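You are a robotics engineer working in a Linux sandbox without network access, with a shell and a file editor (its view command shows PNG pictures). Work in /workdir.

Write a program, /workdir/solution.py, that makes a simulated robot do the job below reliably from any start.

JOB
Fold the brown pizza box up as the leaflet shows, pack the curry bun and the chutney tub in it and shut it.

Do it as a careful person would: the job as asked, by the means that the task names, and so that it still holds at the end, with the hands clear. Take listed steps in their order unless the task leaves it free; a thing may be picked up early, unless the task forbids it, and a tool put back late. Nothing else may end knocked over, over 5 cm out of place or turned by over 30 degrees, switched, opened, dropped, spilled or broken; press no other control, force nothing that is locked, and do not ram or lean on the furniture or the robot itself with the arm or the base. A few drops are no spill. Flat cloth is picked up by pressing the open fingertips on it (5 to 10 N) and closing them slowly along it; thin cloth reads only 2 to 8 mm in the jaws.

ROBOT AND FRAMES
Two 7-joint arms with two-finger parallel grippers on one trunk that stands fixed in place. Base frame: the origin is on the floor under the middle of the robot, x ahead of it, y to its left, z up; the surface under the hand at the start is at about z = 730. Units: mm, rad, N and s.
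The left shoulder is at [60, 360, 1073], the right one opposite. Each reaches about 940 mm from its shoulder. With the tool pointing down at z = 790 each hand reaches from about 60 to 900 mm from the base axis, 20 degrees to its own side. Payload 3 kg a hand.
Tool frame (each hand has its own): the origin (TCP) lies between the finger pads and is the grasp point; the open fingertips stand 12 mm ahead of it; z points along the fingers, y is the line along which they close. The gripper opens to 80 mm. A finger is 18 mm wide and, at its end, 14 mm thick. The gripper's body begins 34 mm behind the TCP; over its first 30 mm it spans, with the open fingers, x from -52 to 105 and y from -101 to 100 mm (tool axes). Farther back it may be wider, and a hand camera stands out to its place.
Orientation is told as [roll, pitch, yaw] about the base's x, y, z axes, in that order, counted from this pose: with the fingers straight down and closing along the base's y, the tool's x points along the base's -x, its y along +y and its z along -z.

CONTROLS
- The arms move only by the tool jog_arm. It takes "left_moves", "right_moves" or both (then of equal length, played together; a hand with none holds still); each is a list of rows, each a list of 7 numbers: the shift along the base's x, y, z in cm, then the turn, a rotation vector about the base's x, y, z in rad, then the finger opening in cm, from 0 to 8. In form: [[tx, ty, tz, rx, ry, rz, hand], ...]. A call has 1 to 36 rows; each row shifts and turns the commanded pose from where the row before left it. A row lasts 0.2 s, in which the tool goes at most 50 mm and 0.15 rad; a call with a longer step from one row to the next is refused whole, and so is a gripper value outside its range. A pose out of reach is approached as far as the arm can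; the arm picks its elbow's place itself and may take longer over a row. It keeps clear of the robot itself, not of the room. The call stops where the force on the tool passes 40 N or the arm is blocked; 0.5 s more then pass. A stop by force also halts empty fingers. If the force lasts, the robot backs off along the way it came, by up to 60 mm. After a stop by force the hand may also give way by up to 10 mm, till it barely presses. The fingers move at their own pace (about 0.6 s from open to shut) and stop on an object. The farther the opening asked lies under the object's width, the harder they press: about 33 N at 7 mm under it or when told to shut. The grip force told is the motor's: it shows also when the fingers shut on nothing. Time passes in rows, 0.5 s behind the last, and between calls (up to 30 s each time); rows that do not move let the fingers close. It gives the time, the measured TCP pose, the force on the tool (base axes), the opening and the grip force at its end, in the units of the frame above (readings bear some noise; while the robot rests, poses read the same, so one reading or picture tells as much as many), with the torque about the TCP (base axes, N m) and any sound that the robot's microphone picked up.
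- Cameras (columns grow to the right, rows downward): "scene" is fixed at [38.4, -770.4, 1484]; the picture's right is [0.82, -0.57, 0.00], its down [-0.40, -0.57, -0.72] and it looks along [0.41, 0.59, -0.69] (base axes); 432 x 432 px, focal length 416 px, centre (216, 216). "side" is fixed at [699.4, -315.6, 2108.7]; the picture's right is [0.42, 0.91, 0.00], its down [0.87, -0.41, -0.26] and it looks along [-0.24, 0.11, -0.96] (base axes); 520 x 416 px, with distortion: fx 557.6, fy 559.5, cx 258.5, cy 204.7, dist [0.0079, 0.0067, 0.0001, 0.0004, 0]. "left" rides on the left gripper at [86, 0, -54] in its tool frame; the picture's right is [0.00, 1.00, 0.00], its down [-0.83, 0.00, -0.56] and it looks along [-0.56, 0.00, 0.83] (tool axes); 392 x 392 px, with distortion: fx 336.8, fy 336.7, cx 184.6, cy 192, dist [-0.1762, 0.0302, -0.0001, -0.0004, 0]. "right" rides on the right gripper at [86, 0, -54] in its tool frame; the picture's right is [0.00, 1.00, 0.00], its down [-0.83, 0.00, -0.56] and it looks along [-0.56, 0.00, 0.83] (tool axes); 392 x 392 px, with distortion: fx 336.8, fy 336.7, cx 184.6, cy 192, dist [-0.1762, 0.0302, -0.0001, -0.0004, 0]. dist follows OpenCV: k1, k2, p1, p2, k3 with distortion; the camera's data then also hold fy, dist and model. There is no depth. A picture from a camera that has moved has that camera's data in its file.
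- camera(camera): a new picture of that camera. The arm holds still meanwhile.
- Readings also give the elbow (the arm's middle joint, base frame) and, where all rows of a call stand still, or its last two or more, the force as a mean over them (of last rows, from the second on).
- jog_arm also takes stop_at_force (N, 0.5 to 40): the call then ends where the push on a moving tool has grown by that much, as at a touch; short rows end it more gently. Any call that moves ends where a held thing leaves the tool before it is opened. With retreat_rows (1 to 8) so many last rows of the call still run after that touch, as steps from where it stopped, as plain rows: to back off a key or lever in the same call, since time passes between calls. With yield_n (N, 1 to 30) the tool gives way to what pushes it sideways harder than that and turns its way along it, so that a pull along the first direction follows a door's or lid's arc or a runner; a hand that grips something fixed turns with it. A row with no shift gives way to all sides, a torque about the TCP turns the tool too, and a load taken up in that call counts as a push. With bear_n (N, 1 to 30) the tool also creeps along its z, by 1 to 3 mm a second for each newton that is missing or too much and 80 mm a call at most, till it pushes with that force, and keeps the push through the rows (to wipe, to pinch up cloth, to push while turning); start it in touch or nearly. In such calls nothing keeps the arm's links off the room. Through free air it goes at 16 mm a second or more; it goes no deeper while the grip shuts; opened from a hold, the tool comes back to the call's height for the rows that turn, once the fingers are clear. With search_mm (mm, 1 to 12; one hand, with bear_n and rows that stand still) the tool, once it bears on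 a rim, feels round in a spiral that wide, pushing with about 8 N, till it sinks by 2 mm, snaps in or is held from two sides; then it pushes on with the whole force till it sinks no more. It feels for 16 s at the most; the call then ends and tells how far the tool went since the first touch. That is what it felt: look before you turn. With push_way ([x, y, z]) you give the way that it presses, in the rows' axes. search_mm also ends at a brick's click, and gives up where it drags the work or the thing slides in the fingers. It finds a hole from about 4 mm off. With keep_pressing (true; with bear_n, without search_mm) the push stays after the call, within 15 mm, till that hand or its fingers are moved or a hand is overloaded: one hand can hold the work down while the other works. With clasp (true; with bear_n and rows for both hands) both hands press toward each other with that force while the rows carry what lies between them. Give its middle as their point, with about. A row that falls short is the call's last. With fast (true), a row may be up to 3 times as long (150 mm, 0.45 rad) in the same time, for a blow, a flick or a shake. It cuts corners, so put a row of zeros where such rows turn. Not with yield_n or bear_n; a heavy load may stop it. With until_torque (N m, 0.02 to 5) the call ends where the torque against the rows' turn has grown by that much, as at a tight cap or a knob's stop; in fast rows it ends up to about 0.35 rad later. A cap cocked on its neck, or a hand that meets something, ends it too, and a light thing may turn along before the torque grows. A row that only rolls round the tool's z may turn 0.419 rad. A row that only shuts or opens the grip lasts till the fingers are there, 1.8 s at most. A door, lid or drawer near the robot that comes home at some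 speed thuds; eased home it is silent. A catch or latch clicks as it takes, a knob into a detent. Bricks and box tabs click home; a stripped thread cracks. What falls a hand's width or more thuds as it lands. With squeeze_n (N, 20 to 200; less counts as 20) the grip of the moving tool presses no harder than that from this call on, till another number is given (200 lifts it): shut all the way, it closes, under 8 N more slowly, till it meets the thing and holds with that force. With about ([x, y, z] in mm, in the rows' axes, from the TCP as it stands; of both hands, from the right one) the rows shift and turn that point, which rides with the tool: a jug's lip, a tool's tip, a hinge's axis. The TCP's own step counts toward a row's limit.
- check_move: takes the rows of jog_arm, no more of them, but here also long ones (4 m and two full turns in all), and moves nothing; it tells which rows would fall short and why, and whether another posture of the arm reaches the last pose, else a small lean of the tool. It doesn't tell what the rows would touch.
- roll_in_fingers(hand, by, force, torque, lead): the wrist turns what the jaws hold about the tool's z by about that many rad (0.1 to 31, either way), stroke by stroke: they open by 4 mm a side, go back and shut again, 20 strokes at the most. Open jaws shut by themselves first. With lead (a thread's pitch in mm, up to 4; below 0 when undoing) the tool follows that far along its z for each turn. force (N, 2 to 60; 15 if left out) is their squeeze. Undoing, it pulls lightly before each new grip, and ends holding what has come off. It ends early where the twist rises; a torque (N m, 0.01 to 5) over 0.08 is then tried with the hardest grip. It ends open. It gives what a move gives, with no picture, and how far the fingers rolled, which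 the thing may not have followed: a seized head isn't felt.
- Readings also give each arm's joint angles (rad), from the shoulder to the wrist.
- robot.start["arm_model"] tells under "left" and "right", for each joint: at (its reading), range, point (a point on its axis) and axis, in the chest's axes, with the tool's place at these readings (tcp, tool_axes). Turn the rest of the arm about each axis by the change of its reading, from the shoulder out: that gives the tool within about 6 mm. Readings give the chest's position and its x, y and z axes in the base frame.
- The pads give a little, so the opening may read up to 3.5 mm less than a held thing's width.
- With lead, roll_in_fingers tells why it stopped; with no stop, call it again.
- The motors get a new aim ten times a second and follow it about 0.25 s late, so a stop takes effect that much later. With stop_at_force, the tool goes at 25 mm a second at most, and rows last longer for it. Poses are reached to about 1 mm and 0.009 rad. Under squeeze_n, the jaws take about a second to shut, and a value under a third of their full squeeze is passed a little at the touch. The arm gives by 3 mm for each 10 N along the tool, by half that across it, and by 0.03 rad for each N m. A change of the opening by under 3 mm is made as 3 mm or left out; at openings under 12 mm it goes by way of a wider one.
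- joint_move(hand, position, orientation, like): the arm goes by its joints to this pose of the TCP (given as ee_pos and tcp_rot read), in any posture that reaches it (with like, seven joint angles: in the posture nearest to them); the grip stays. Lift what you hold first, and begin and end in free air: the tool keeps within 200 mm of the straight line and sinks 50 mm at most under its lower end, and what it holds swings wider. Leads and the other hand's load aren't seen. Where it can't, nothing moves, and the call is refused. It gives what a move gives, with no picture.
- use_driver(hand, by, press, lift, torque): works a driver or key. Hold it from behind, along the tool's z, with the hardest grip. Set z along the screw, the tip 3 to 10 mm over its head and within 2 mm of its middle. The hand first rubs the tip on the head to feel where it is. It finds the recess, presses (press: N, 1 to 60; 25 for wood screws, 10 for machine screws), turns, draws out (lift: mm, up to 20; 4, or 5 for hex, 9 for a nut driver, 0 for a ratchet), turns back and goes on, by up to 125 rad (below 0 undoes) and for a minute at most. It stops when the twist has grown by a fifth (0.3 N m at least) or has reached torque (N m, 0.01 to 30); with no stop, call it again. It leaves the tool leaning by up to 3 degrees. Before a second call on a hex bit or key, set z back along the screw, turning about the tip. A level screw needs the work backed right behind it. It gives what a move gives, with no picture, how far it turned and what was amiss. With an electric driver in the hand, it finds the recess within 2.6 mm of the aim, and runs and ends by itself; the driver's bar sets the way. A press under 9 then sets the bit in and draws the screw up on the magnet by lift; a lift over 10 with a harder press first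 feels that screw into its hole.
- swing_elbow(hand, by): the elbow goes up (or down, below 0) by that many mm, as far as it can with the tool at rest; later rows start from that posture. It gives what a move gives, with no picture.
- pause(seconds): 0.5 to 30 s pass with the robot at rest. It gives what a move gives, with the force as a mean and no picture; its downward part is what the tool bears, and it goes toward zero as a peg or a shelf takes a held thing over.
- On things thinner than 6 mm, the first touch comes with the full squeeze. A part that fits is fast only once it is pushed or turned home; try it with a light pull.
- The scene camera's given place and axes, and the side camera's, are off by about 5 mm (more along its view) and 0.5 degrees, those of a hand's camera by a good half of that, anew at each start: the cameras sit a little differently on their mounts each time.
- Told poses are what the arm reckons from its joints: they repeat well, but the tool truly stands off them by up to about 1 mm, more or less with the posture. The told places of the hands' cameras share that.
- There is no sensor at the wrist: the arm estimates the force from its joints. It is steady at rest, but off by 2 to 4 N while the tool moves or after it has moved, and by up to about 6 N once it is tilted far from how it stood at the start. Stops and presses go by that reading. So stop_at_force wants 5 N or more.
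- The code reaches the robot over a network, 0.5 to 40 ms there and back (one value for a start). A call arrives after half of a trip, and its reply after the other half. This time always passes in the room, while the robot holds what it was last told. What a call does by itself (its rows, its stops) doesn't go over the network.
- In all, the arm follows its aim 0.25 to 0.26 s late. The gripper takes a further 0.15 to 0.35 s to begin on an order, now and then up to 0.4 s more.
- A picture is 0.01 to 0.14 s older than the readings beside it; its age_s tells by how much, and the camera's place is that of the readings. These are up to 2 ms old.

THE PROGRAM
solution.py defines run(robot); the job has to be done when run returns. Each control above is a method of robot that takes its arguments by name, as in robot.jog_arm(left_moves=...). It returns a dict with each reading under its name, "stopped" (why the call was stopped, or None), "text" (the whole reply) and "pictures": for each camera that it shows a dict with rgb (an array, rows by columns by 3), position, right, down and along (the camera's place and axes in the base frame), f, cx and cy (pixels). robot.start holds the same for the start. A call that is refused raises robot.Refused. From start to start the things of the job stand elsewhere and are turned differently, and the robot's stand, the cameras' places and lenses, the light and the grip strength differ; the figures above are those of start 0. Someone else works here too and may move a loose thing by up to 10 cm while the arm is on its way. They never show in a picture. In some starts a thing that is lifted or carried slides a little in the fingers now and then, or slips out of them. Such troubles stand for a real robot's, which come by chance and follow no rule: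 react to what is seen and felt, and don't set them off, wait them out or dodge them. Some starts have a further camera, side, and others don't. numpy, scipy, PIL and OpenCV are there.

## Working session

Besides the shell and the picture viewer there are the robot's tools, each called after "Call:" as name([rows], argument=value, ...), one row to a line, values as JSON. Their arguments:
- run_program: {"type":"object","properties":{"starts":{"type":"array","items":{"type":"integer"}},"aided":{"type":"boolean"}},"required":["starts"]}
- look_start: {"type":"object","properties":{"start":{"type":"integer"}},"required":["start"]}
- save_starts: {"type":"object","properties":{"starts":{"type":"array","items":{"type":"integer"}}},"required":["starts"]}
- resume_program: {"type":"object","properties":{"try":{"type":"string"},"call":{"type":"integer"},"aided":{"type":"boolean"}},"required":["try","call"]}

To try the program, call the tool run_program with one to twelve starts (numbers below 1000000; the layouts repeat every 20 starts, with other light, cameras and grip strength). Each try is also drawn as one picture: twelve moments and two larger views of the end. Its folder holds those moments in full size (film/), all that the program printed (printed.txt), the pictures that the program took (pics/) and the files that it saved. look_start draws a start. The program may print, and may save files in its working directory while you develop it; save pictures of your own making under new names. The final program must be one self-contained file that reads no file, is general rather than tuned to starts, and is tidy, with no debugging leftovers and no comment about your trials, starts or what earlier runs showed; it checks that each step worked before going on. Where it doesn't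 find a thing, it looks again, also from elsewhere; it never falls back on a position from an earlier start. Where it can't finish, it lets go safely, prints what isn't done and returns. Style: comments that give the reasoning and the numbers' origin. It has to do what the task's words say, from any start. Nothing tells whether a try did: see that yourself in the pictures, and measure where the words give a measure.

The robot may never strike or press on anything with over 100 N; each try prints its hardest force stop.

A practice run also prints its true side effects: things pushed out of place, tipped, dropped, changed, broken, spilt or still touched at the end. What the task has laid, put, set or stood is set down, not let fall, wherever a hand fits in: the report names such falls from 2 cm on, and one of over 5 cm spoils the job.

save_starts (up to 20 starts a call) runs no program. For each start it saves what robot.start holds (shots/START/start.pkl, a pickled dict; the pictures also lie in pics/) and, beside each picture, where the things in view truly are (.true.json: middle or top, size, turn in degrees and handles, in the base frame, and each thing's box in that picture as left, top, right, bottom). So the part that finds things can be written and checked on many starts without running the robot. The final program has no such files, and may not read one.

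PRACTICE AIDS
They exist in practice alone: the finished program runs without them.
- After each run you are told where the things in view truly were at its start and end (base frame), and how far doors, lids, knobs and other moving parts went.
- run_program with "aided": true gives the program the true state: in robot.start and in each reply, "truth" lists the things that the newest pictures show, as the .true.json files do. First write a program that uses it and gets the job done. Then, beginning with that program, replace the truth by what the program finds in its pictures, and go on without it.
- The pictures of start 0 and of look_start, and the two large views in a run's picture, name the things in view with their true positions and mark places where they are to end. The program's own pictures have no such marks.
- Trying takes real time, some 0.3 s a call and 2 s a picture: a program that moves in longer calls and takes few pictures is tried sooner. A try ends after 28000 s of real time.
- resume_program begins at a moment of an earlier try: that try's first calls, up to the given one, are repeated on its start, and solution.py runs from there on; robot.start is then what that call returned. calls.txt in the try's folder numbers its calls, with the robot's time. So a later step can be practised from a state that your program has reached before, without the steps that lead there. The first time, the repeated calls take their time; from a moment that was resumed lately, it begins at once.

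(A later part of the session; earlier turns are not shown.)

Call:
run_program(starts=[112,113,114,115,116,117,118,119,120,121,122,123])

```text
start 112: the program ran to its end; ended at 743 s after 387 calls; force stops 0; side effects: none; picture: runs/105_start112/film.png
truly, at the start (base frame, mm): brown pizza box middle [425.0, -134.0, 731.0], turned 177.0 degrees; curry bun middle [390.0, 137.0, 757.0], turned 112.0 degrees; brown pizza box inside top [425.0, -135.0, 733.0], turned 177.0 degrees; chutney tub middle [492.0, 179.0, 756.0], turned 112.0 degrees; serving board middle [427.0, 152.0, 736.0], turned 112.0 degrees; pizza box leaflet middle [728.0, -242.0, 863.0], turned -90.0 degrees; brown pizza box left back ear middle [528.0, -251.0, 731.0], turned to 0.0 degrees (shut 90.0, open 0.0); brown pizza box left lid wing middle [513.0, -362.0, 731.0], turned to 0.0 degrees (shut 90.0, open 0.0); brown pizza box back wall middle [420.0, -247.0, 731.0], turned to -0.0 degrees (shut 90.0, open 0.0); brown pizza box lid middle [415.0, -355.0, 731.0], turned to 0.0 degrees (shut 90.0, open 0.0); brown pizza box inner wall middle [433.0, 29.0, 731.0], turned to 0.0 degrees (shut 90.0, open 0.0); brown pizza box wall top middle [432.0, 4.0, 731.0], turned to 0.0 degrees (shut 90.0, open 0.0); brown pizza box left side middle [533.0, -139.0, 731.0], turned to 0.0 degrees (shut 90.0, open 0.0); brown pizza box front wall middle [431.0, -21.0, 731.0], turned to -0.0 degrees (shut 90.0, open 0.0); brown pizza box lid flap middle [410.0, -458.0, 731.0], turned to 0.0 degrees (shut 90.0, open 0.0); brown pizza box left front ear middle [539.0, -24.0, 731.0], turned to -0.0 degrees (shut 90.0, open 0.0)
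truly, at the end (base frame, mm): brown pizza box middle [438.0, -83.0, 731.0], turned -180.0 degrees; curry bun middle [415.0, -86.0, 748.0], turned -1.0 degrees; brown pizza box inside top [438.0, -85.0, 733.0], turned -180.0 degrees; brown pizza box wall top middle [438.0, 5.0, 775.0], turned to 79.5 degrees (shut 90.0, open 0.0); brown pizza box front wall middle [438.0, 9.0, 753.0], turned to 89.4 degrees (shut 90.0, open 0.0); brown pizza box lid flap middle [438.0, -3.0, 758.0], turned to 87.8 degrees (shut 90.0, open 0.0); brown pizza box inner wall middle [438.0, 1.0, 755.0], turned to 99.3 degrees (shut 90.0, open 0.0); brown pizza box back wall middle [439.0, -176.0, 753.0], turned to 87.9 degrees (shut 90.0, open 0.0); brown pizza box right front ear middle [378.0, 5.0, 753.0], turned to 89.5 degrees (shut 90.0, open 0.0); brown pizza box left front ear middle [497.0, 6.0, 753.0], turned to 89.5 degrees (shut 90.0, open 0.0); brown pizza box left back ear middle [502.0, -170.0, 753.0], turned to 92.0 degrees (shut 90.0, open 0.0); serving board middle [427.0, 152.0, 736.0], turned 112.0 degrees; brown pizza box right back ear middle [377.0, -171.0, 753.0], turned to 92.1 degrees (shut 90.0, open 0.0); brown pizza box lid middle [438.0, -90.0, 775.0], turned to 91.9 degrees (shut 90.0, open 0.0); brown pizza box left lid wing middle [520.0, -86.0, 758.0], turned to 89.8 degrees (shut 90.0, open 0.0); brown pizza box right lid wing middle [358.0, -87.0, 758.0], turned to 96.3 degrees (shut 90.0, open 0.0)
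truly, parts that move: brown pizza box left back ear turns from 90 (shut) to 0 (open) degrees: 0 at the start, 0 to 161.9 on the way, 92 at the end; brown pizza box left lid wing turns from 90 (shut) to 0 (open) degrees: 0 at the start, 0 to 159 on the way, 89.8 at the end; brown pizza box back wall turns from 90 (shut) to 0 (open) degrees: -0 at the start, -0.3 to 90.8 on the way, 87.9 at the end; brown pizza box lid turns from 90 (shut) to 0 (open) degrees: 0 at the start, -1 to 91.9 on the way, 91.9 at the end; brown pizza box inner wall turns from 90 (shut) to 0 (open) degrees: 0 at the start, -0.8 to 108.7 on the way, 99.3 at the end; brown pizza box wall top turns from 90 (shut) to 0 (open) degrees: 0 at the start, 0 to 97.8 on the way, 79.5 at the end; brown pizza box left side turns from 90 (shut) to 0 (open) degrees: 0 at the start, 0 to 116.5 on the way, 89 at the end; brown pizza box front wall turns from 90 (shut) to 0 (open) degrees: -0 at the start, -0.1 to 98.5 on the way, 89.4 at the end
The box is folded, packed and shut.

start 113: the program ran to its end; ended at 788 s after 422 calls; force stops 0; side effects: none; picture: runs/105_start113/film.png
truly, at the start (base frame, mm): brown pizza box middle [510.0, -41.0, 731.0], turned 143.0 degrees; curry bun middle [637.0, 252.0, 757.0], turned -70.0 degrees; brown pizza box inside top [509.0, -42.0, 733.0], turned 143.0 degrees; chutney tub middle [533.0, 215.0, 756.0], turned -70.0 degrees; pizza box leaflet middle [807.0, -156.0, 863.0], turned -87.0 degrees; brown pizza box left side middle [596.0, -106.0, 731.0], turned to 0.0 degrees (shut 90.0, open 0.0); serving board middle [599.0, 238.0, 736.0], turned -70.0 degrees; brown pizza box left back ear middle [527.0, -196.0, 731.0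], turned to 0.0 degrees (shut 90.0, open 0.0); brown pizza box left front ear middle [666.0, -15.0, 731.0], turned to -0.0 degrees (shut 90.0, open 0.0); brown pizza box right front ear middle [494.0, 116.0, 731.0], turned to 0.0 degrees (shut 90.0, open 0.0); brown pizza box back wall middle [441.0, -131.0, 731.0], turned to -0.0 degrees (shut 90.0, open 0.0); brown pizza box left lid wing middle [452.0, -279.0, 731.0], turned to 0.0 degrees (shut 90.0, open 0.0); brown pizza box inner wall middle [609.0, 88.0, 731.0], turned to 0.0 degrees (shut 90.0, open 0.0); brown pizza box front wall middle [579.0, 49.0, 731.0], turned to -0.0 degrees (shut 90.0, open 0.0); brown pizza box wall top middle [594.0, 69.0, 731.0], turned to -0.0 degrees (shut 90.0, open 0.0); brown pizza box lid middle [375.0, -216.0, 731.0], turned to -0.0 degrees (shut 90.0, open 0.0)
truly, at the end (base frame, mm): brown pizza box middle [444.0, -78.0, 731.0], turned -179.0 degrees; curry bun middle [422.0, -84.0, 748.0], turned -178.0 degrees; brown pizza box inside top [444.0, -80.0, 733.0], turned -179.0 degrees; chutney tub middle [485.0, -79.0, 747.0], turned -70.0 degrees; brown pizza box wall top middle [442.0, 10.0, 775.0], turned to 79.4 degrees (shut 90.0, open 0.0); brown pizza box front wall middle [442.0, 14.0, 753.0], turned to 89.4 degrees (shut 90.0, open 0.0); brown pizza box lid flap middle [442.0, 2.0, 758.0], turned to 87.7 degrees (shut 90.0, open 0.0); brown pizza box inner wall middle [442.0, 6.0, 755.0], turned to 99.4 degrees (shut 90.0, open 0.0); brown pizza box back wall middle [447.0, -171.0, 753.0], turned to 87.9 degrees (shut 90.0, open 0.0); brown pizza box left front ear middle [502.0, 12.0, 753.0], turned to 89.5 degrees (shut 90.0, open 0.0); brown pizza box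 right front ear middle [382.0, 9.0, 753.0], turned to 89.5 degrees (shut 90.0, open 0.0); brown pizza box left back ear middle [509.0, -164.0, 753.0], turned to 91.1 degrees (shut 90.0, open 0.0); brown pizza box right back ear middle [384.0, -168.0, 753.0], turned to 90.9 degrees (shut 90.0, open 0.0); brown pizza box lid middle [444.0, -85.0, 775.0], turned to 92.0 degrees (shut 90.0, open 0.0); brown pizza box left lid wing middle [526.0, -80.0, 758.0], turned to 90.1 degrees (shut 90.0, open 0.0); brown pizza box right lid wing middle [365.0, -84.0, 758.0], turned to 97.6 degrees (shut 90.0, open 0.0)
truly, parts that move: brown pizza box left side turns from 90 (shut) to 0 (open) degrees: 0 at the start, 0 to 113.9 on the way, 89 at the end; brown pizza box left back ear turns from 90 (shut) to 0 (open) degrees: 0 at the start, 0 to 162.4 on the way, 91.1 at the end; brown pizza box left front ear turns from 90 (shut) to 0 (open) degrees: -0 at the start, -0 to 129.3 on the way, 89.5 at the end; brown pizza box right front ear turns from 90 (shut) to 0 (open) degrees: 0 at the start, 0 to 126.9 on the way, 89.5 at the end; brown pizza box back wall turns from 90 (shut) to 0 (open) degrees: -0 at the start, -0.3 to 90.8 on the way, 87.9 at the end; brown pizza box left lid wing turns from 90 (shut) to 0 (open) degrees: 0 at the start, 0 to 158.1 on the way, 90.1 at the end; brown pizza box inner wall turns from 90 (shut) to 0 (open) degrees: 0 at the start, 0 to 108.2 on the way, 99.4 at the end; brown pizza box front wall turns from 90 (shut) to 0 (open) degrees: -0 at the start, -0.1 to 97.6 on the way, 89.4 at the end
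The box is folded, packed and shut.

start 114: the program ran to its end; ended at 755 s after 398 calls; force stops 0; side effects: none; picture: runs/105_start114/film.png
truly, at the start (base frame, mm): brown pizza box middle [469.0, -190.0, 732.0], turned -165.0 degrees; curry bun middle [456.0, 122.0, 757.0], turned 44.0 degrees; brown pizza box inside top [469.0, -191.0, 733.0], turned -165.0 degrees; chutney tub middle [532.0, 42.0, 757.0], turned 44.0 degrees; brown pizza box left back ear middle [602.0, -270.0, 731.0], turned to 0.0 degrees (shut 90.0, open 0.0); pizza box leaflet middle [748.0, -197.0, 863.0], turned -91.0 degrees; brown pizza box left lid wing middle [623.0, -380.0, 731.0], turned to 0.0 degrees (shut 90.0, open 0.0); brown pizza box back wall middle [499.0, -299.0, 732.0], turned to 0.0 degrees (shut 90.0, open 0.0); brown pizza box lid middle [527.0, -403.0, 732.0], turned to 0.0 degrees (shut 90.0, open 0.0); brown pizza box left side middle [573.0, -161.0, 732.0], turned to 0.0 degrees (shut 90.0, open 0.0); brown pizza box lid flap middle [554.0, -503.0, 732.0], turned to 0.0 degrees (shut 90.0, open 0.0); brown pizza box right lid wing middle [433.0, -432.0, 732.0], turned to 0.0 degrees (shut 90.0, open 0.0); brown pizza box right back ear middle [394.0, -327.0, 732.0], turned to 0.0 degrees (shut 90.0, open 0.0); serving board middle [484.0, 93.0, 736.0], turned 44.0 degrees; brown pizza box right side middle [364.0, -218.0, 732.0], turned to -0.0 degrees (shut 90.0, open 0.0); brown pizza box left front ear middle [542.0, -50.0, 732.0], turned to -0.0 degrees (shut 90.0, open 0.0)
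truly, at the end (base frame, mm): brown pizza box middle [387.0, -123.0, 731.0], turned -179.0 degrees; curry bun middle [363.0, -127.0, 748.0], turned 1.0 degrees; brown pizza box inside top [387.0, -124.0, 733.0], turned -179.0 degrees; chutney tub middle [426.0, -129.0, 747.0], turned 49.0 degrees; brown pizza box wall top middle [386.0, -34.0, 775.0], turned to 79.6 degrees (shut 90.0, open 0.0); brown pizza box front wall middle [386.0, -31.0, 753.0], turned to 89.4 degrees (shut 90.0, open 0.0); brown pizza box inner wall middle [386.0, -38.0, 755.0], turned to 99.3 degrees (shut 90.0, open 0.0); brown pizza box lid flap middle [386.0, -42.0, 757.0], turned to 88.0 degrees (shut 90.0, open 0.0); brown pizza box back wall middle [387.0, -215.0, 753.0], turned to 88.3 degrees (shut 90.0, open 0.0); brown pizza box left front ear middle [446.0, -34.0, 753.0], turned to 89.5 degrees (shut 90.0, open 0.0); brown pizza box right front ear middle [326.0, -35.0, 753.0], turned to 89.5 degrees (shut 90.0, open 0.0); brown pizza box left back ear middle [450.0, -209.0, 753.0], turned to 93.3 degrees (shut 90.0, open 0.0); brown pizza box right back ear middle [325.0, -210.0, 753.0], turned to 93.0 degrees (shut 90.0, open 0.0); brown pizza box lid middle [387.0, -129.0, 774.0], turned to 91.7 degrees (shut 90.0, open 0.0); serving board middle [491.0, 95.0, 736.0], turned 48.0 degrees; brown pizza box left lid wing middle [469.0, -125.0, 758.0], turned to 89.7 degrees (shut 90.0, open 0.0)
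truly, parts that move: brown pizza box left back ear turns from 90 (shut) to 0 (open) degrees: 0 at the start, 0 to 162.8 on the way, 93.3 at the end; brown pizza box left lid wing turns from 90 (shut) to 0 (open) degrees: 0 at the start, 0 to 162.4 on the way, 89.7 at the end; brown pizza box back wall turns from 90 (shut) to 0 (open) degrees: 0 at the start, -0.3 to 90.8 on the way, 88.3 at the end; brown pizza box lid turns from 90 (shut) to 0 (open) degrees: 0 at the start, -1 to 91.7 on the way, 91.7 at the end; brown pizza box left side turns from 90 (shut) to 0 (open) degrees: 0 at the start, 0 to 117.4 on the way, 89 at the end; brown pizza box lid flap turns from 90 (shut) to 0 (open) degrees: 0 at the start, 0 to 140.5 on the way, 88 at the end; brown pizza box right lid wing turns from 90 (shut) to 0 (open) degrees: 0 at the start, 0 to 161.9 on the way, 97 at the end; brown pizza box right back ear turns from 90 (shut) to 0 (open) degrees: 0 at the start, 0 to 164.1 on the way, 93 at the end
The box is folded, packed and shut.

start 115: the program ran to its end; ended at 790 s after 410 calls; force stops 0; side effects: none; picture: runs/105_start115/film.png
truly, at the start (base frame, mm): brown pizza box middle [417.0, -200.0, 731.0], turned -174.0 degrees; curry bun middle [332.0, 136.0, 757.0], turned 101.0 degrees; brown pizza box inside top [417.0, -202.0, 733.0], turned -174.0 degrees; chutney tub middle [440.0, 156.0, 756.0], turned 101.0 degrees; pizza box leaflet middle [673.0, -322.0, 863.0], turned -95.0 degrees; brown pizza box left back ear middle [536.0, -301.0, 731.0], turned to 0.0 degrees (shut 90.0, open 0.0); brown pizza box left side middle [525.0, -189.0, 731.0], turned to 0.0 degrees (shut 90.0, open 0.0); brown pizza box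 back wall middle [429.0, -313.0, 731.0], turned to -0.0 degrees (shut 90.0, open 0.0); brown pizza box left lid wing middle [539.0, -413.0, 731.0], turned to 0.0 degrees (shut 90.0, open 0.0); brown pizza box left front ear middle [512.0, -74.0, 731.0], turned to -0.0 degrees (shut 90.0, open 0.0); brown pizza box lid middle [440.0, -421.0, 731.0], turned to 0.0 degrees (shut 90.0, open 0.0); serving board middle [372.0, 144.0, 736.0], turned 101.0 degrees; brown pizza box front wall middle [405.0, -88.0, 731.0], turned to -0.0 degrees (shut 90.0, open 0.0); brown pizza box right back ear middle [322.0, -324.0, 731.0], turned to 0.0 degrees (shut 90.0, open 0.0); brown pizza box right side middle [310.0, -212.0, 731.0], turned to 0.0 degrees (shut 90.0, open 0.0); brown pizza box wall top middle [403.0, -63.0, 731.0], turned to -0.0 degrees (shut 90.0, open 0.0)
truly, at the end (base frame, mm): brown pizza box middle [414.0, -71.0, 731.0], turned -180.0 degrees; curry bun middle [391.0, -77.0, 748.0], turned 1.0 degrees; brown pizza box inside top [414.0, -73.0, 733.0], turned -180.0 degrees; chutney tub middle [455.0, -77.0, 747.0], turned 102.0 degrees; brown pizza box wall top middle [413.0, 17.0, 775.0], turned to 79.5 degrees (shut 90.0, open 0.0); brown pizza box front wall middle [413.0, 20.0, 753.0], turned to 89.4 degrees (shut 90.0, open 0.0); brown pizza box inner wall middle [413.0, 13.0, 755.0], turned to 99.4 degrees (shut 90.0, open 0.0); brown pizza box lid flap middle [413.0, 9.0, 756.0], turned to 87.4 degrees (shut 90.0, open 0.0); brown pizza box back wall middle [415.0, -164.0, 753.0], turned to 88.1 degrees (shut 90.0, open 0.0); brown pizza box left front ear middle [473.0, 17.0, 753.0], turned to 89.5 degrees (shut 90.0, open 0.0); brown pizza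 box right front ear middle [354.0, 16.0, 753.0], turned to 89.5 degrees (shut 90.0, open 0.0); serving board middle [372.0, 144.0, 736.0], turned 101.0 degrees; brown pizza box left back ear middle [477.0, -158.0, 753.0], turned to 92.9 degrees (shut 90.0, open 0.0); brown pizza box right back ear middle [352.0, -159.0, 753.0], turned to 93.4 degrees (shut 90.0, open 0.0); brown pizza box lid middle [414.0, -78.0, 774.0], turned to 92.4 degrees (shut 90.0, open 0.0); brown pizza box left lid wing middle [496.0, -74.0, 757.0], turned to 90.2 degrees (shut 90.0, open 0.0)
truly, parts that move: brown pizza box left back ear turns from 90 (shut) to 0 (open) degrees: 0 at the start, 0 to 163.8 on the way, 92.9 at the end; brown pizza box left side turns from 90 (shut) to 0 (open) degrees: 0 at the start, 0 to 115.6 on the way, 89.2 at the end; brown pizza box back wall turns from 90 (shut) to 0 (open) degrees: -0 at the start, -0.3 to 90.8 on the way, 88.1 at the end; brown pizza box left lid wing turns from 90 (shut) to 0 (open) degrees: 0 at the start, 0 to 156.7 on the way, 90.2 at the end; brown pizza box left front ear turns from 90 (shut) to 0 (open) degrees: -0 at the start, -0 to 128 on the way, 89.5 at the end; brown pizza box lid turns from 90 (shut) to 0 (open) degrees: 0 at the start, -0.7 to 92.4 on the way, 92.4 at the end; brown pizza box front wall turns from 90 (shut) to 0 (open) degrees: -0 at the start, -0.1 to 97.6 on the way, 89.4 at the end; brown pizza box right back ear turns from 90 (shut) to 0 (open) degrees: 0 at the start, 0 to 162.4 on the way, 93.4 at the end
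The box is folded, packed and shut.

start 116: the program ran to its end; ended at 797 s after 416 calls; force stops 1, the hardest at 40 N; side effects: none; picture: runs/105_start116/film.png
truly, at the start (base frame, mm): brown pizza box middle [411.0, -132.0, 732.0], turned 170.0 degrees; curry bun middle [513.0, 169.0, 757.0], turned -58.0 degrees; brown pizza box inside top [411.0, -134.0, 733.0], turned 170.0 degrees; chutney tub middle [420.0, 110.0, 757.0], turned -58.0 degrees; pizza box leaflet middle [719.0, -248.0, 863.0], turned -93.0 degrees; serving board middle [479.0, 147.0, 736.0], turned -58.0 degrees; brown pizza box inner wall middle [438.0, 28.0, 731.0], turned to -0.0 degrees (shut 90.0, open 0.0); brown pizza box left back ear middle [499.0, -261.0, 732.0], turned to 0.0 degrees (shut 90.0, open 0.0); brown pizza box wall top middle [434.0, 4.0, 732.0], turned to -0.0 degrees (shut 90.0, open 0.0); brown pizza box left front ear middle [537.0, -36.0, 732.0], turned to -0.0 degrees (shut 90.0, open 0.0); brown pizza box left lid wing middle [471.0, -369.0, 731.0], turned to 0.0 degrees (shut 90.0, open 0.0); brown pizza box front wall middle [430.0, -20.0, 732.0], turned to 0.0 degrees (shut 90.0, open 0.0); brown pizza box left side middle [518.0, -150.0, 732.0], turned to -0.0 degrees (shut 90.0, open 0.0); brown pizza box back wall middle [392.0, -244.0, 731.0], turned to 0.0 degrees (shut 90.0, open 0.0); brown pizza box lid middle [374.0, -350.0, 731.0], turned to 0.0 degrees (shut 90.0, open 0.0); brown pizza box right front ear middle [324.0, -1.0, 732.0], turned to -0.0 degrees (shut 90.0, open 0.0)
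truly, at the end (base frame, mm): brown pizza box middle [432.0, -92.0, 731.0], turned -179.0 degrees; curry bun middle [408.0, -98.0, 748.0], turned -180.0 degrees; brown pizza box inside top [432.0, -94.0, 733.0], turned -179.0 degrees; chutney tub middle [475.0, -98.0, 747.0], turned -55.0 degrees; brown pizza box wall top middle [431.0, -3.0, 775.0], turned to 79.4 degrees (shut 90.0, open 0.0); brown pizza box front wall middle [431.0, 0.0, 753.0], turned to 89.4 degrees (shut 90.0, open 0.0); brown pizza box lid flap middle [431.0, -11.0, 758.0], turned to 88.3 degrees (shut 90.0, open 0.0); brown pizza box inner wall middle [431.0, -7.0, 755.0], turned to 99.5 degrees (shut 90.0, open 0.0); brown pizza box back wall middle [433.0, -184.0, 753.0], turned to 88.4 degrees (shut 90.0, open 0.0); brown pizza box right front ear middle [371.0, -4.0, 753.0], turned to 89.5 degrees (shut 90.0, open 0.0); brown pizza box left front ear middle [491.0, -3.0, 753.0], turned to 89.5 degrees (shut 90.0, open 0.0); brown pizza box right back ear middle [370.0, -179.0, 753.0], turned to 93.4 degrees (shut 90.0, open 0.0); brown pizza box left back ear middle [495.0, -178.0, 753.0], turned to 93.4 degrees (shut 90.0, open 0.0); brown pizza box lid middle [432.0, -98.0, 775.0], turned to 91.4 degrees (shut 90.0, open 0.0); serving board middle [486.0, 146.0, 736.0], turned -54.0 degrees; brown pizza box right lid wing middle [352.0, -96.0, 758.0], turned to 98.4 degrees (shut 90.0, open 0.0)
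truly, parts that move: brown pizza box inner wall turns from 90 (shut) to 0 (open) degrees: -0 at the start, -1 to 107.6 on the way, 99.5 at the end; brown pizza box left back ear turns from 90 (shut) to 0 (open) degrees: 0 at the start, 0 to 164.3 on the way, 93.4 at the end; brown pizza box wall top turns from 90 (shut) to 0 (open) degrees: -0 at the start, -0.7 to 97.5 on the way, 79.4 at the end; brown pizza box left front ear turns from 90 (shut) to 0 (open) degrees: -0 at the start, -0 to 125.3 on the way, 89.5 at the end; brown pizza box left lid wing turns from 90 (shut) to 0 (open) degrees: 0 at the start, 0 to 159.2 on the way, 90.2 at the end; brown pizza box front wall turns from 90 (shut) to 0 (open) degrees: 0 at the start, -0.1 to 97.5 on the way, 89.4 at the end; brown pizza box left side turns from 90 (shut) to 0 (open) degrees: -0 at the start, -0 to 117.2 on the way, 89 at the end; brown pizza box back wall turns from 90 (shut) to 0 (open) degrees: 0 at the start, -0.3 to 90.9 on the way, 88.4 at the end
The box is folded, packed and shut.

start 117: the program ran to its end; ended at 747 s after 396 calls; force stops 0; side effects: none; picture: runs/105_start117/film.png
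truly, at the start (base frame, mm): brown pizza box middle [453.0, -222.0, 731.0], turned -169.0 degrees; curry bun middle [526.0, 108.0, 757.0], turned 145.0 degrees; brown pizza box inside top [453.0, -223.0, 733.0], turned -169.0 degrees; chutney tub middle [590.0, 198.0, 756.0], turned 145.0 degrees; serving board middle [549.0, 141.0, 736.0], turned 145.0 degrees; brown pizza box back wall middle [474.0, -333.0, 731.0], turned to -0.0 degrees (shut 90.0, open 0.0); brown pizza box left back ear middle [580.0, -312.0, 731.0], turned to 0.0 degrees (shut 90.0, open 0.0); brown pizza box left side middle [559.0, -202.0, 731.0], turned to 0.0 degrees (shut 90.0, open 0.0); brown pizza box right back ear middle [368.0, -353.0, 731.0], turned to 0.0 degrees (shut 90.0, open 0.0); pizza box leaflet middle [752.0, -274.0, 863.0], turned -82.0 degrees; brown pizza box right side middle [347.0, -242.0, 731.0], turned to 0.0 degrees (shut 90.0, open 0.0); brown pizza box lid middle [494.0, -439.0, 731.0], turned to 0.0 degrees (shut 90.0, open 0.0); brown pizza box left lid wing middle [592.0, -424.0, 731.0], turned to 0.0 degrees (shut 90.0, open 0.0); brown pizza box front wall middle [432.0, -111.0, 731.0], turned to -0.0 degrees (shut 90.0, open 0.0); brown pizza box left front ear middle [537.0, -88.0, 731.0], turned to -0.0 degrees (shut 90.0, open 0.0); brown pizza box right lid wing middle [398.0, -460.0, 731.0], turned to 0.0 degrees (shut 90.0, open 0.0)
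truly, at the end (base frame, mm): brown pizza box middle [437.0, -91.0, 731.0], turned -180.0 degrees; curry bun middle [414.0, -95.0, 748.0], turned 179.0 degrees; brown pizza box inside top [437.0, -93.0, 733.0], turned -180.0 degrees; chutney tub middle [478.0, -97.0, 747.0], turned 145.0 degrees; brown pizza box wall top middle [437.0, -2.0, 775.0], turned to 80.9 degrees (shut 90.0, open 0.0); brown pizza box front wall middle [437.0, 1.0, 753.0], turned to 89.4 degrees (shut 90.0, open 0.0); brown pizza box lid flap middle [437.0, -10.0, 759.0], turned to 88.2 degrees (shut 90.0, open 0.0); brown pizza box inner wall middle [437.0, -6.0, 754.0], turned to 98.1 degrees (shut 90.0, open 0.0); brown pizza box back wall middle [438.0, -183.0, 753.0], turned to 88.1 degrees (shut 90.0, open 0.0); brown pizza box right front ear middle [377.0, -3.0, 754.0], turned to 89.5 degrees (shut 90.0, open 0.0); brown pizza box left front ear middle [497.0, -2.0, 753.0], turned to 89.5 degrees (shut 90.0, open 0.0); brown pizza box right back ear middle [375.0, -178.0, 753.0], turned to 94.3 degrees (shut 90.0, open 0.0); brown pizza box left back ear middle [500.0, -177.0, 753.0], turned to 94.1 degrees (shut 90.0, open 0.0); brown pizza box lid middle [437.0, -97.0, 775.0], turned to 91.4 degrees (shut 90.0, open 0.0); serving board middle [549.0, 141.0, 736.0], turned 145.0 degrees; brown pizza box right lid wing middle [357.0, -95.0, 759.0], turned to 97.3 degrees (shut 90.0, open 0.0)
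truly, parts that move: brown pizza box back wall turns from 90 (shut) to 0 (open) degrees: -0 at the start, -0.5 to 90.8 on the way, 88.1 at the end; brown pizza box left back ear turns from 90 (shut) to 0 (open) degrees: 0 at the start, 0 to 162 on the way, 94.1 at the end; brown pizza box left side turns from 90 (shut) to 0 (open) degrees: 0 at the start, 0 to 117.4 on the way, 88.9 at the end; brown pizza box right back ear turns from 90 (shut) to 0 (open) degrees: 0 at the start, 0 to 161.6 on the way, 94.3 at the end; brown pizza box right side turns from 90 (shut) to 0 (open) degrees: 0 at the start, 0 to 117.7 on the way, 88.9 at the end; brown pizza box lid turns from 90 (shut) to 0 (open) degrees: 0 at the start, -0.8 to 91.4 on the way, 91.4 at the end; brown pizza box left lid wing turns from 90 (shut) to 0 (open) degrees: 0 at the start, 0 to 158.1 on the way, 90 at the end; brown pizza box front wall turns from 90 (shut) to 0 (open) degrees: -0 at the start, -0.1 to 97.8 on the way, 89.4 at the end
The box is folded, packed and shut.

start 118: the program ran to its end; ended at 809 s after 418 calls; force stops 0; side effects: none; picture: runs/105_start118/film.png
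truly, at the start (base frame, mm): brown pizza box middle [423.0, 32.0, 732.0], turned -178.0 degrees; curry bun middle [452.0, 289.0, 757.0], turned 120.0 degrees; brown pizza box inside top [423.0, 31.0, 733.0], turned -178.0 degrees; chutney tub middle [547.0, 345.0, 757.0], turned 120.0 degrees; pizza box leaflet middle [665.0, -155.0, 863.0], turned -92.0 degrees; brown pizza box left side middle [531.0, 37.0, 731.0], turned to 0.0 degrees (shut 90.0, open 0.0); brown pizza box left back ear middle [535.0, -76.0, 731.0], turned to 0.0 degrees (shut 90.0, open 0.0); brown pizza box left front ear middle [526.0, 152.0, 732.0], turned to -0.0 degrees (shut 90.0, open 0.0); brown pizza box left lid wing middle [530.0, -188.0, 731.0], turned to 0.0 degrees (shut 90.0, open 0.0); serving board middle [487.0, 310.0, 736.0], turned 120.0 degrees; lunch jar leaflet middle [927.0, 170.0, 863.0], turned -90.0 degrees; brown pizza box back wall middle [427.0, -81.0, 731.0], turned to 0.0 degrees (shut 90.0, open 0.0); brown pizza box front wall middle [419.0, 146.0, 732.0], turned to 0.0 degrees (shut 90.0, open 0.0); brown pizza box lid middle [432.0, -189.0, 731.0], turned to 0.0 degrees (shut 90.0, open 0.0); brown pizza box wall top middle [418.0, 171.0, 732.0], turned to -0.0 degrees (shut 90.0, open 0.0); teal t-shirt middle [472.0, 690.0, 752.0], its own corners (two of the hem, then the upper outer ends) [[421.0, 667.0, 733.0], [476.0, 696.0, 732.0], [504.0, 628.0, 731.0], [428.0, 805.0, 731.0]], the middle of its top edge [517.0, 725.0, 732.0], 22% lying open
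truly, at the end (base frame, mm): brown pizza box middle [410.0, -26.0, 731.0], turned -179.0 degrees; curry bun middle [386.0, -33.0, 748.0], turned 0.0 degrees; brown pizza box inside top [410.0, -28.0, 733.0], turned -179.0 degrees; chutney tub middle [451.0, -33.0, 747.0], turned 125.0 degrees; brown pizza box wall top middle [409.0, 63.0, 775.0], turned to 80.3 degrees (shut 90.0, open 0.0); brown pizza box front wall middle [409.0, 66.0, 753.0], turned to 89.4 degrees (shut 90.0, open 0.0); brown pizza box lid flap middle [409.0, 55.0, 759.0], turned to 87.8 degrees (shut 90.0, open 0.0); brown pizza box inner wall middle [409.0, 59.0, 754.0], turned to 98.6 degrees (shut 90.0, open 0.0); brown pizza box back wall middle [411.0, -118.0, 753.0], turned to 87.8 degrees (shut 90.0, open 0.0); brown pizza box left front ear middle [469.0, 63.0, 753.0], turned to 89.5 degrees (shut 90.0, open 0.0); brown pizza box right front ear middle [349.0, 62.0, 753.0], turned to 89.5 degrees (shut 90.0, open 0.0); brown pizza box left back ear middle [473.0, -112.0, 753.0], turned to 92.4 degrees (shut 90.0, open 0.0); brown pizza box right back ear middle [348.0, -114.0, 753.0], turned to 92.7 degrees (shut 90.0, open 0.0); brown pizza box lid middle [410.0, -33.0, 775.0], turned to 91.8 degrees (shut 90.0, open 0.0); brown pizza box right lid wing middle [330.0, -30.0, 759.0], turned to 97.9 degrees (shut 90.0, open 0.0); brown pizza box left lid wing middle [492.0, -29.0, 759.0], turned to 90.0 degrees (shut 90.0, open 0.0)
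truly, parts that move: brown pizza box left side turns from 90 (shut) to 0 (open) degrees: 0 at the start, 0 to 117.4 on the way, 89 at the end; brown pizza box left back ear turns from 90 (shut) to 0 (open) degrees: 0 at the start, 0 to 163.1 on the way, 92.4 at the end; brown pizza box left front ear turns from 90 (shut) to 0 (open) degrees: -0 at the start, -0 to 129.8 on the way, 89.5 at the end; brown pizza box left lid wing turns from 90 (shut) to 0 (open) degrees: 0 at the start, 0 to 162.1 on the way, 90 at the end; brown pizza box back wall turns from 90 (shut) to 0 (open) degrees: 0 at the start, -0.4 to 90.9 on the way, 87.8 at the end; brown pizza box front wall turns from 90 (shut) to 0 (open) degrees: 0 at the start, -0.1 to 98 on the way, 89.4 at the end; brown pizza box lid turns from 90 (shut) to 0 (open) degrees: 0 at the start, -0.7 to 91.8 on the way, 91.8 at the end; brown pizza box wall top turns from 90 (shut) to 0 (open) degrees: -0 at the start, -0.1 to 97.7 on the way, 80.3 at the end
The box is folded, packed and shut.

start 119: the program ran to its end; ended at 898 s after 499 calls; force stops 1, the hardest at 40 N; side effects: none; picture: runs/105_start119/film.png
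truly, at the start (base frame, mm): brown pizza box middle [424.0, -155.0, 731.0], turned -152.0 degrees; curry bun middle [517.0, 104.0, 757.0], turned -110.0 degrees; brown pizza box inside top [425.0, -156.0, 733.0], turned -152.0 degrees; chutney tub middle [414.0, 142.0, 756.0], turned -110.0 degrees; brown pizza box lid middle [529.0, -350.0, 731.0], turned to 0.0 degrees (shut 90.0, open 0.0); serving board middle [480.0, 118.0, 736.0], turned -110.0 degrees; brown pizza box back wall middle [478.0, -255.0, 731.0], turned to -0.0 degrees (shut 90.0, open 0.0); brown pizza box left lid wing middle [617.0, -305.0, 731.0], turned to 0.0 degrees (shut 90.0, open 0.0); brown pizza box right lid wing middle [444.0, -399.0, 731.0], turned to 0.0 degrees (shut 90.0, open 0.0); brown pizza box left back ear middle [573.0, -203.0, 731.0], turned to 0.0 degrees (shut 90.0, open 0.0); brown pizza box lid flap middle [579.0, -441.0, 731.0], turned to 0.0 degrees (shut 90.0, open 0.0); brown pizza box right back ear middle [383.0, -305.0, 731.0], turned to 0.0 degrees (shut 90.0, open 0.0); brown pizza box left front ear middle [464.0, -2.0, 731.0], turned to -0.0 degrees (shut 90.0, open 0.0); pizza box leaflet middle [762.0, -167.0, 863.0], turned -89.0 degrees; brown pizza box left side middle [519.0, -103.0, 731.0], turned to 0.0 degrees (shut 90.0, open 0.0); brown pizza box right side middle [329.0, -206.0, 731.0], turned to 0.0 degrees (shut 90.0, open 0.0)
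truly, at the end (base frame, mm): brown pizza box middle [406.0, -108.0, 731.0], turned -179.0 degrees; curry bun middle [382.0, -112.0, 748.0], turned -179.0 degrees; brown pizza box inside top [406.0, -109.0, 733.0], turned -179.0 degrees; chutney tub middle [450.0, -113.0, 747.0], turned -110.0 degrees; brown pizza box wall top middle [405.0, -19.0, 775.0], turned to 79.6 degrees (shut 90.0, open 0.0); brown pizza box lid flap middle [406.0, -27.0, 763.0], turned to 89.3 degrees (shut 90.0, open 0.0); brown pizza box front wall middle [405.0, -16.0, 753.0], turned to 89.4 degrees (shut 90.0, open 0.0); brown pizza box inner wall middle [406.0, -23.0, 755.0], turned to 99.3 degrees (shut 90.0, open 0.0); brown pizza box back wall middle [407.0, -200.0, 753.0], turned to 88.2 degrees (shut 90.0, open 0.0); brown pizza box left front ear middle [465.0, -19.0, 753.0], turned to 89.5 degrees (shut 90.0, open 0.0); brown pizza box right front ear middle [346.0, -20.0, 753.0], turned to 89.5 degrees (shut 90.0, open 0.0); brown pizza box right back ear middle [345.0, -194.0, 753.0], turned to 97.0 degrees (shut 90.0, open 0.0); brown pizza box left back ear middle [470.0, -192.0, 753.0], turned to 97.6 degrees (shut 90.0, open 0.0); brown pizza box lid middle [406.0, -114.0, 777.0], turned to 90.1 degrees (shut 90.0, open 0.0); serving board middle [480.0, 118.0, 736.0], turned -110.0 degrees; brown pizza box right lid wing middle [327.0, -111.0, 761.0], turned to 98.3 degrees (shut 90.0, open 0.0)
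truly, parts that move: brown pizza box lid turns from 90 (shut) to 0 (open) degrees: 0 at the start, -1 to 90.2 on the way, 90.1 at the end; brown pizza box back wall turns from 90 (shut) to 0 (open) degrees: -0 at the start, -0.3 to 90.9 on the way, 88.2 at the end; brown pizza box left lid wing turns from 90 (shut) to 0 (open) degrees: 0 at the start, 0 to 157.6 on the way, 90 at the end; brown pizza box right lid wing turns from 90 (shut) to 0 (open) degrees: 0 at the start, 0 to 164 on the way, 98.3 at the end; brown pizza box left back ear turns from 90 (shut) to 0 (open) degrees: 0 at the start, 0 to 165 on the way, 97.6 at the end; brown pizza box lid flap turns from 90 (shut) to 0 (open) degrees: 0 at the start, -0.1 to 143.1 on the way, 89.3 at the end; brown pizza box right back ear turns from 90 (shut) to 0 (open) degrees: 0 at the start, 0 to 162.9 on the way, 97 at the end; brown pizza box left front ear turns from 90 (shut) to 0 (open) degrees: -0 at the start, -0 to 124.9 on the way, 89.5 at the end
Could not fold the near side up: stopped in row 5 (right hand): the force on the tool passed its limit at 40 N (the readings are from after the stop); the commanded pose is now the measured one
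Could not fold the far side up: stopped in row 8 (right hand): the arm was blocked (hand on the other arm); the commanded pose is now the measured one
A hand could not draw back: right hand out of reach, approached as far as the arm can: row 1 (row 1: the arm would meet the other arm; short by 18.0 mm and 0.0 rad)
A hand could not draw back: right hand out of reach, approached as far as the arm can: row 1 (row 1: the arm would meet the other arm; short by 19.0 mm and 0.0 rad)
The box is folded, packed and shut.

start 120: the program ran to its end; ended at 744 s after 388 calls; force stops 0; side effects: none; picture: runs/105_start120/film.png
truly, at the start (base frame, mm): brown pizza box middle [393.0, -231.0, 731.0], turned -177.0 degrees; curry bun middle [467.0, 179.0, 757.0], turned 24.0 degrees; brown pizza box inside top [393.0, -233.0, 733.0], turned -177.0 degrees; chutney tub middle [511.0, 78.0, 756.0], turned 24.0 degrees; pizza box leaflet middle [713.0, -348.0, 863.0], turned -89.0 degrees; serving board middle [483.0, 142.0, 736.0], turned 24.0 degrees; brown pizza box left back ear middle [507.0, -338.0, 731.0], turned to 0.0 degrees (shut 90.0, open 0.0); brown pizza box left lid wing middle [503.0, -450.0, 731.0], turned to 0.0 degrees (shut 90.0, open 0.0); brown pizza box left side middle [501.0, -226.0, 731.0], turned to 0.0 degrees (shut 90.0, open 0.0); brown pizza box back wall middle [399.0, -344.0, 731.0], turned to -0.0 degrees (shut 90.0, open 0.0); brown pizza box lid middle [405.0, -452.0, 731.0], turned to 0.0 degrees (shut 90.0, open 0.0); brown pizza box left front ear middle [494.0, -110.0, 731.0], turned to -0.0 degrees (shut 90.0, open 0.0); teal t-shirt middle [521.0, 490.0, 752.0], its own corners (two of the hem, then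 the upper outer ends) [[471.0, 467.0, 733.0], [526.0, 496.0, 732.0], [554.0, 428.0, 731.0], [478.0, 605.0, 731.0]], the middle of its top edge [567.0, 525.0, 732.0], 22% lying open; brown pizza box lid flap middle [410.0, -556.0, 731.0], turned to 0.0 degrees (shut 90.0, open 0.0); brown pizza box right back ear middle [291.0, -350.0, 731.0], turned to 0.0 degrees (shut 90.0, open 0.0); brown pizza box right lid wing middle [307.0, -461.0, 731.0], turned to 0.0 degrees (shut 90.0, open 0.0)
truly, at the end (base frame, mm): brown pizza box middle [388.0, -119.0, 731.0], turned 180.0 degrees; curry bun middle [363.0, -121.0, 748.0], turned -1.0 degrees; brown pizza box inside top [388.0, -120.0, 733.0], turned 180.0 degrees; chutney tub middle [424.0, -127.0, 747.0], turned 25.0 degrees; brown pizza box wall top middle [389.0, -30.0, 775.0], turned to 80.9 degrees (shut 90.0, open 0.0); brown pizza box front wall middle [389.0, -27.0, 753.0], turned to 89.4 degrees (shut 90.0, open 0.0); brown pizza box lid flap middle [389.0, -38.0, 757.0], turned to 88.0 degrees (shut 90.0, open 0.0); brown pizza box inner wall middle [389.0, -34.0, 754.0], turned to 98.0 degrees (shut 90.0, open 0.0); brown pizza box right front ear middle [329.0, -30.0, 753.0], turned to 89.5 degrees (shut 90.0, open 0.0); brown pizza box back wall middle [388.0, -211.0, 753.0], turned to 88.2 degrees (shut 90.0, open 0.0); brown pizza box left front ear middle [449.0, -31.0, 753.0], turned to 89.5 degrees (shut 90.0, open 0.0); brown pizza box left back ear middle [450.0, -205.0, 753.0], turned to 94.5 degrees (shut 90.0, open 0.0); brown pizza box right back ear middle [325.0, -205.0, 753.0], turned to 94.4 degrees (shut 90.0, open 0.0); brown pizza box lid middle [388.0, -125.0, 774.0], turned to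 91.8 degrees (shut 90.0, open 0.0); brown pizza box left lid wing middle [470.0, -123.0, 758.0], turned to 90.0 degrees (shut 90.0, open 0.0); serving board middle [483.0, 142.0, 736.0], turned 24.0 degrees
truly, parts that move: brown pizza box left back ear turns from 90 (shut) to 0 (open) degrees: 0 at the start, 0 to 160.7 on the way, 94.5 at the end; brown pizza box left lid wing turns from 90 (shut) to 0 (open) degrees: 0 at the start, 0 to 159 on the way, 90 at the end; brown pizza box left side turns from 90 (shut) to 0 (open) degrees: 0 at the start, 0 to 118.1 on the way, 89 at the end; brown pizza box back wall turns from 90 (shut) to 0 (open) degrees: -0 at the start, -0.6 to 90.8 on the way, 88.2 at the end; brown pizza box lid turns from 90 (shut) to 0 (open) degrees: 0 at the start, -0.8 to 91.8 on the way, 91.8 at the end; brown pizza box left front ear turns from 90 (shut) to 0 (open) degrees: -0 at the start, -0 to 126.6 on the way, 89.5 at the end; brown pizza box lid flap turns from 90 (shut) to 0 (open) degrees: 0 at the start, 0 to 137.6 on the way, 88 at the end; brown pizza box right back ear turns from 90 (shut) to 0 (open) degrees: 0 at the start, 0 to 163.4 on the way, 94.4 at the end
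The box is folded, packed and shut.

start 121: the program ran to its end; ended at 784 s after 408 calls; force stops 0; side effects: none; picture: runs/105_start121/film.png
truly, at the start (base frame, mm): brown pizza box middle [466.0, -11.0, 731.0], turned 147.0 degrees; curry bun middle [594.0, 300.0, 757.0], turned -68.0 degrees; brown pizza box inside top [465.0, -12.0, 733.0], turned 147.0 degrees; chutney tub middle [492.0, 258.0, 756.0], turned -68.0 degrees; pizza box leaflet middle [742.0, -170.0, 863.0], turned -90.0 degrees; brown pizza box left side middle [557.0, -69.0, 731.0], turned to 0.0 degrees (shut 90.0, open 0.0); brown pizza box left back ear middle [496.0, -164.0, 731.0], turned to 0.0 degrees (shut 90.0, open 0.0); brown pizza box back wall middle [405.0, -106.0, 731.0], turned to -0.0 degrees (shut 90.0, open 0.0); brown pizza box left front ear middle [619.0, 28.0, 731.0], turned to -0.0 degrees (shut 90.0, open 0.0); brown pizza box left lid wing middle [427.0, -253.0, 731.0], turned to 0.0 degrees (shut 90.0, open 0.0); serving board middle [557.0, 285.0, 736.0], turned -68.0 degrees; teal t-shirt middle [521.0, 640.0, 752.0], its own corners (two of the hem, then the upper outer ends) [[471.0, 617.0, 733.0], [525.0, 646.0, 732.0], [554.0, 578.0, 731.0], [478.0, 755.0, 731.0]], the middle of its top edge [567.0, 675.0, 732.0], 22% lying open; brown pizza box front wall middle [528.0, 84.0, 731.0], turned to -0.0 degrees (shut 90.0, open 0.0); brown pizza box lid middle [346.0, -197.0, 731.0], turned to -0.0 degrees (shut 90.0, open 0.0); brown pizza box wall top middle [541.0, 105.0, 731.0], turned to -0.0 degrees (shut 90.0, open 0.0); brown pizza box inner wall middle [554.0, 126.0, 731.0], turned to 0.0 degrees (shut 90.0, open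 0.0)
truly, at the end (base frame, mm): brown pizza box middle [449.0, -37.0, 731.0], turned -173.0 degrees; curry bun middle [427.0, -42.0, 748.0], turned -173.0 degrees; brown pizza box inside top [449.0, -39.0, 733.0], turned -173.0 degrees; chutney tub middle [490.0, -36.0, 747.0], turned -61.0 degrees; brown pizza box wall top middle [438.0, 51.0, 775.0], turned to 79.6 degrees (shut 90.0, open 0.0); brown pizza box front wall middle [438.0, 54.0, 753.0], turned to 89.4 degrees (shut 90.0, open 0.0); brown pizza box lid flap middle [439.0, 43.0, 759.0], turned to 87.3 degrees (shut 90.0, open 0.0); brown pizza box inner wall middle [439.0, 47.0, 755.0], turned to 99.3 degrees (shut 90.0, open 0.0); brown pizza box back wall middle [460.0, -129.0, 753.0], turned to 87.2 degrees (shut 90.0, open 0.0); brown pizza box left front ear middle [498.0, 58.0, 753.0], turned to 89.5 degrees (shut 90.0, open 0.0); brown pizza box right front ear middle [379.0, 44.0, 753.0], turned to 89.5 degrees (shut 90.0, open 0.0); brown pizza box left back ear middle [522.0, -117.0, 753.0], turned to 89.9 degrees (shut 90.0, open 0.0); brown pizza box right back ear middle [397.0, -132.0, 753.0], turned to 89.9 degrees (shut 90.0, open 0.0); brown pizza box lid middle [450.0, -44.0, 775.0], turned to 92.1 degrees (shut 90.0, open 0.0); brown pizza box left lid wing middle [531.0, -31.0, 759.0], turned to 90.0 degrees (shut 90.0, open 0.0); brown pizza box right lid wing middle [370.0, -51.0, 759.0], turned to 95.3 degrees (shut 90.0, open 0.0)
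truly, parts that move: brown pizza box left side turns from 90 (shut) to 0 (open) degrees: 0 at the start, 0 to 117.8 on the way, 88.9 at the end; brown pizza box left back ear turns from 90 (shut) to 0 (open) degrees: 0 at the start, 0 to 160.1 on the way, 89.9 at the end; brown pizza box back wall turns from 90 (shut) to 0 (open) degrees: -0 at the start, -0.3 to 90.8 on the way, 87.2 at the end; brown pizza box left front ear turns from 90 (shut) to 0 (open) degrees: -0 at the start, -0 to 126.7 on the way, 89.5 at the end; brown pizza box left lid wing turns from 90 (shut) to 0 (open) degrees: 0 at the start, 0 to 158.2 on the way, 90 at the end; brown pizza box front wall turns from 90 (shut) to 0 (open) degrees: -0 at the start, -0.1 to 95.3 on the way, 89.4 at the end; brown pizza box lid turns from 90 (shut) to 0 (open) degrees: -0 at the start, -0.7 to 92.1 on the way, 92.1 at the end; brown pizza box wall top turns from 90 (shut) to 0 (open) degrees: -0 at the start, -0 to 97.6 on the way, 79.6 at the end
Could not fold the far wing: left hand out of reach, approached as far as the arm can: row 1 (row 1: the arm would meet the other arm; short by 4.0 mm and 0.0 rad)
The box is folded, packed and shut.

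start 122: the program ran to its end; ended at 766 s after 404 calls; force stops 0; side effects: none; picture: runs/105_start122/film.png
truly, at the start (base frame, mm): brown pizza box middle [469.0, -206.0, 731.0], turned -170.0 degrees; curry bun middle [437.0, 183.0, 757.0], turned 121.0 degrees; brown pizza box inside top [469.0, -208.0, 733.0], turned -170.0 degrees; chutney tub middle [532.0, 239.0, 756.0], turned 121.0 degrees; brown pizza box back wall middle [488.0, -318.0, 731.0], turned to -0.0 degrees (shut 90.0, open 0.0); brown pizza box left back ear middle [594.0, -299.0, 731.0], turned to 0.0 degrees (shut 90.0, open 0.0); brown pizza box lid middle [506.0, -424.0, 731.0], turned to 0.0 degrees (shut 90.0, open 0.0); brown pizza box left lid wing middle [604.0, -410.0, 731.0], turned to 0.0 degrees (shut 90.0, open 0.0); brown pizza box left side middle [576.0, -188.0, 731.0], turned to 0.0 degrees (shut 90.0, open 0.0); brown pizza box right back ear middle [382.0, -335.0, 731.0], turned to 0.0 degrees (shut 90.0, open 0.0); brown pizza box right lid wing middle [410.0, -443.0, 731.0], turned to 0.0 degrees (shut 90.0, open 0.0); brown pizza box right side middle [362.0, -224.0, 731.0], turned to 0.0 degrees (shut 90.0, open 0.0); serving board middle [472.0, 203.0, 736.0], turned 121.0 degrees; brown pizza box lid flap middle [524.0, -526.0, 731.0], turned to 0.0 degrees (shut 90.0, open 0.0); pizza box leaflet middle [776.0, -152.0, 863.0], turned -94.0 degrees; brown pizza box front wall middle [450.0, -94.0, 731.0], turned to -0.0 degrees (shut 90.0, open 0.0)
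truly, at the end (base frame, mm): brown pizza box middle [441.0, -73.0, 731.0], turned -179.0 degrees; curry bun middle [419.0, -75.0, 748.0], turned 2.0 degrees; brown pizza box inside top [441.0, -74.0, 733.0], turned -179.0 degrees; chutney tub middle [480.0, -80.0, 747.0], turned 122.0 degrees; brown pizza box wall top middle [440.0, 16.0, 775.0], turned to 80.0 degrees (shut 90.0, open 0.0); brown pizza box front wall middle [440.0, 19.0, 753.0], turned to 89.4 degrees (shut 90.0, open 0.0); brown pizza box inner wall middle [440.0, 12.0, 755.0], turned to 98.9 degrees (shut 90.0, open 0.0); brown pizza box lid flap middle [440.0, 8.0, 757.0], turned to 88.1 degrees (shut 90.0, open 0.0); brown pizza box back wall middle [443.0, -165.0, 753.0], turned to 88.5 degrees (shut 90.0, open 0.0); brown pizza box left front ear middle [499.0, 17.0, 753.0], turned to 89.5 degrees (shut 90.0, open 0.0); brown pizza box right front ear middle [380.0, 15.0, 753.0], turned to 89.5 degrees (shut 90.0, open 0.0); brown pizza box left back ear middle [505.0, -158.0, 753.0], turned to 94.1 degrees (shut 90.0, open 0.0); brown pizza box right back ear middle [380.0, -160.0, 753.0], turned to 94.2 degrees (shut 90.0, open 0.0); brown pizza box lid middle [441.0, -79.0, 774.0], turned to 91.7 degrees (shut 90.0, open 0.0); serving board middle [472.0, 203.0, 736.0], turned 121.0 degrees; brown pizza box left lid wing middle [523.0, -74.0, 758.0], turned to 89.9 degrees (shut 90.0, open 0.0)
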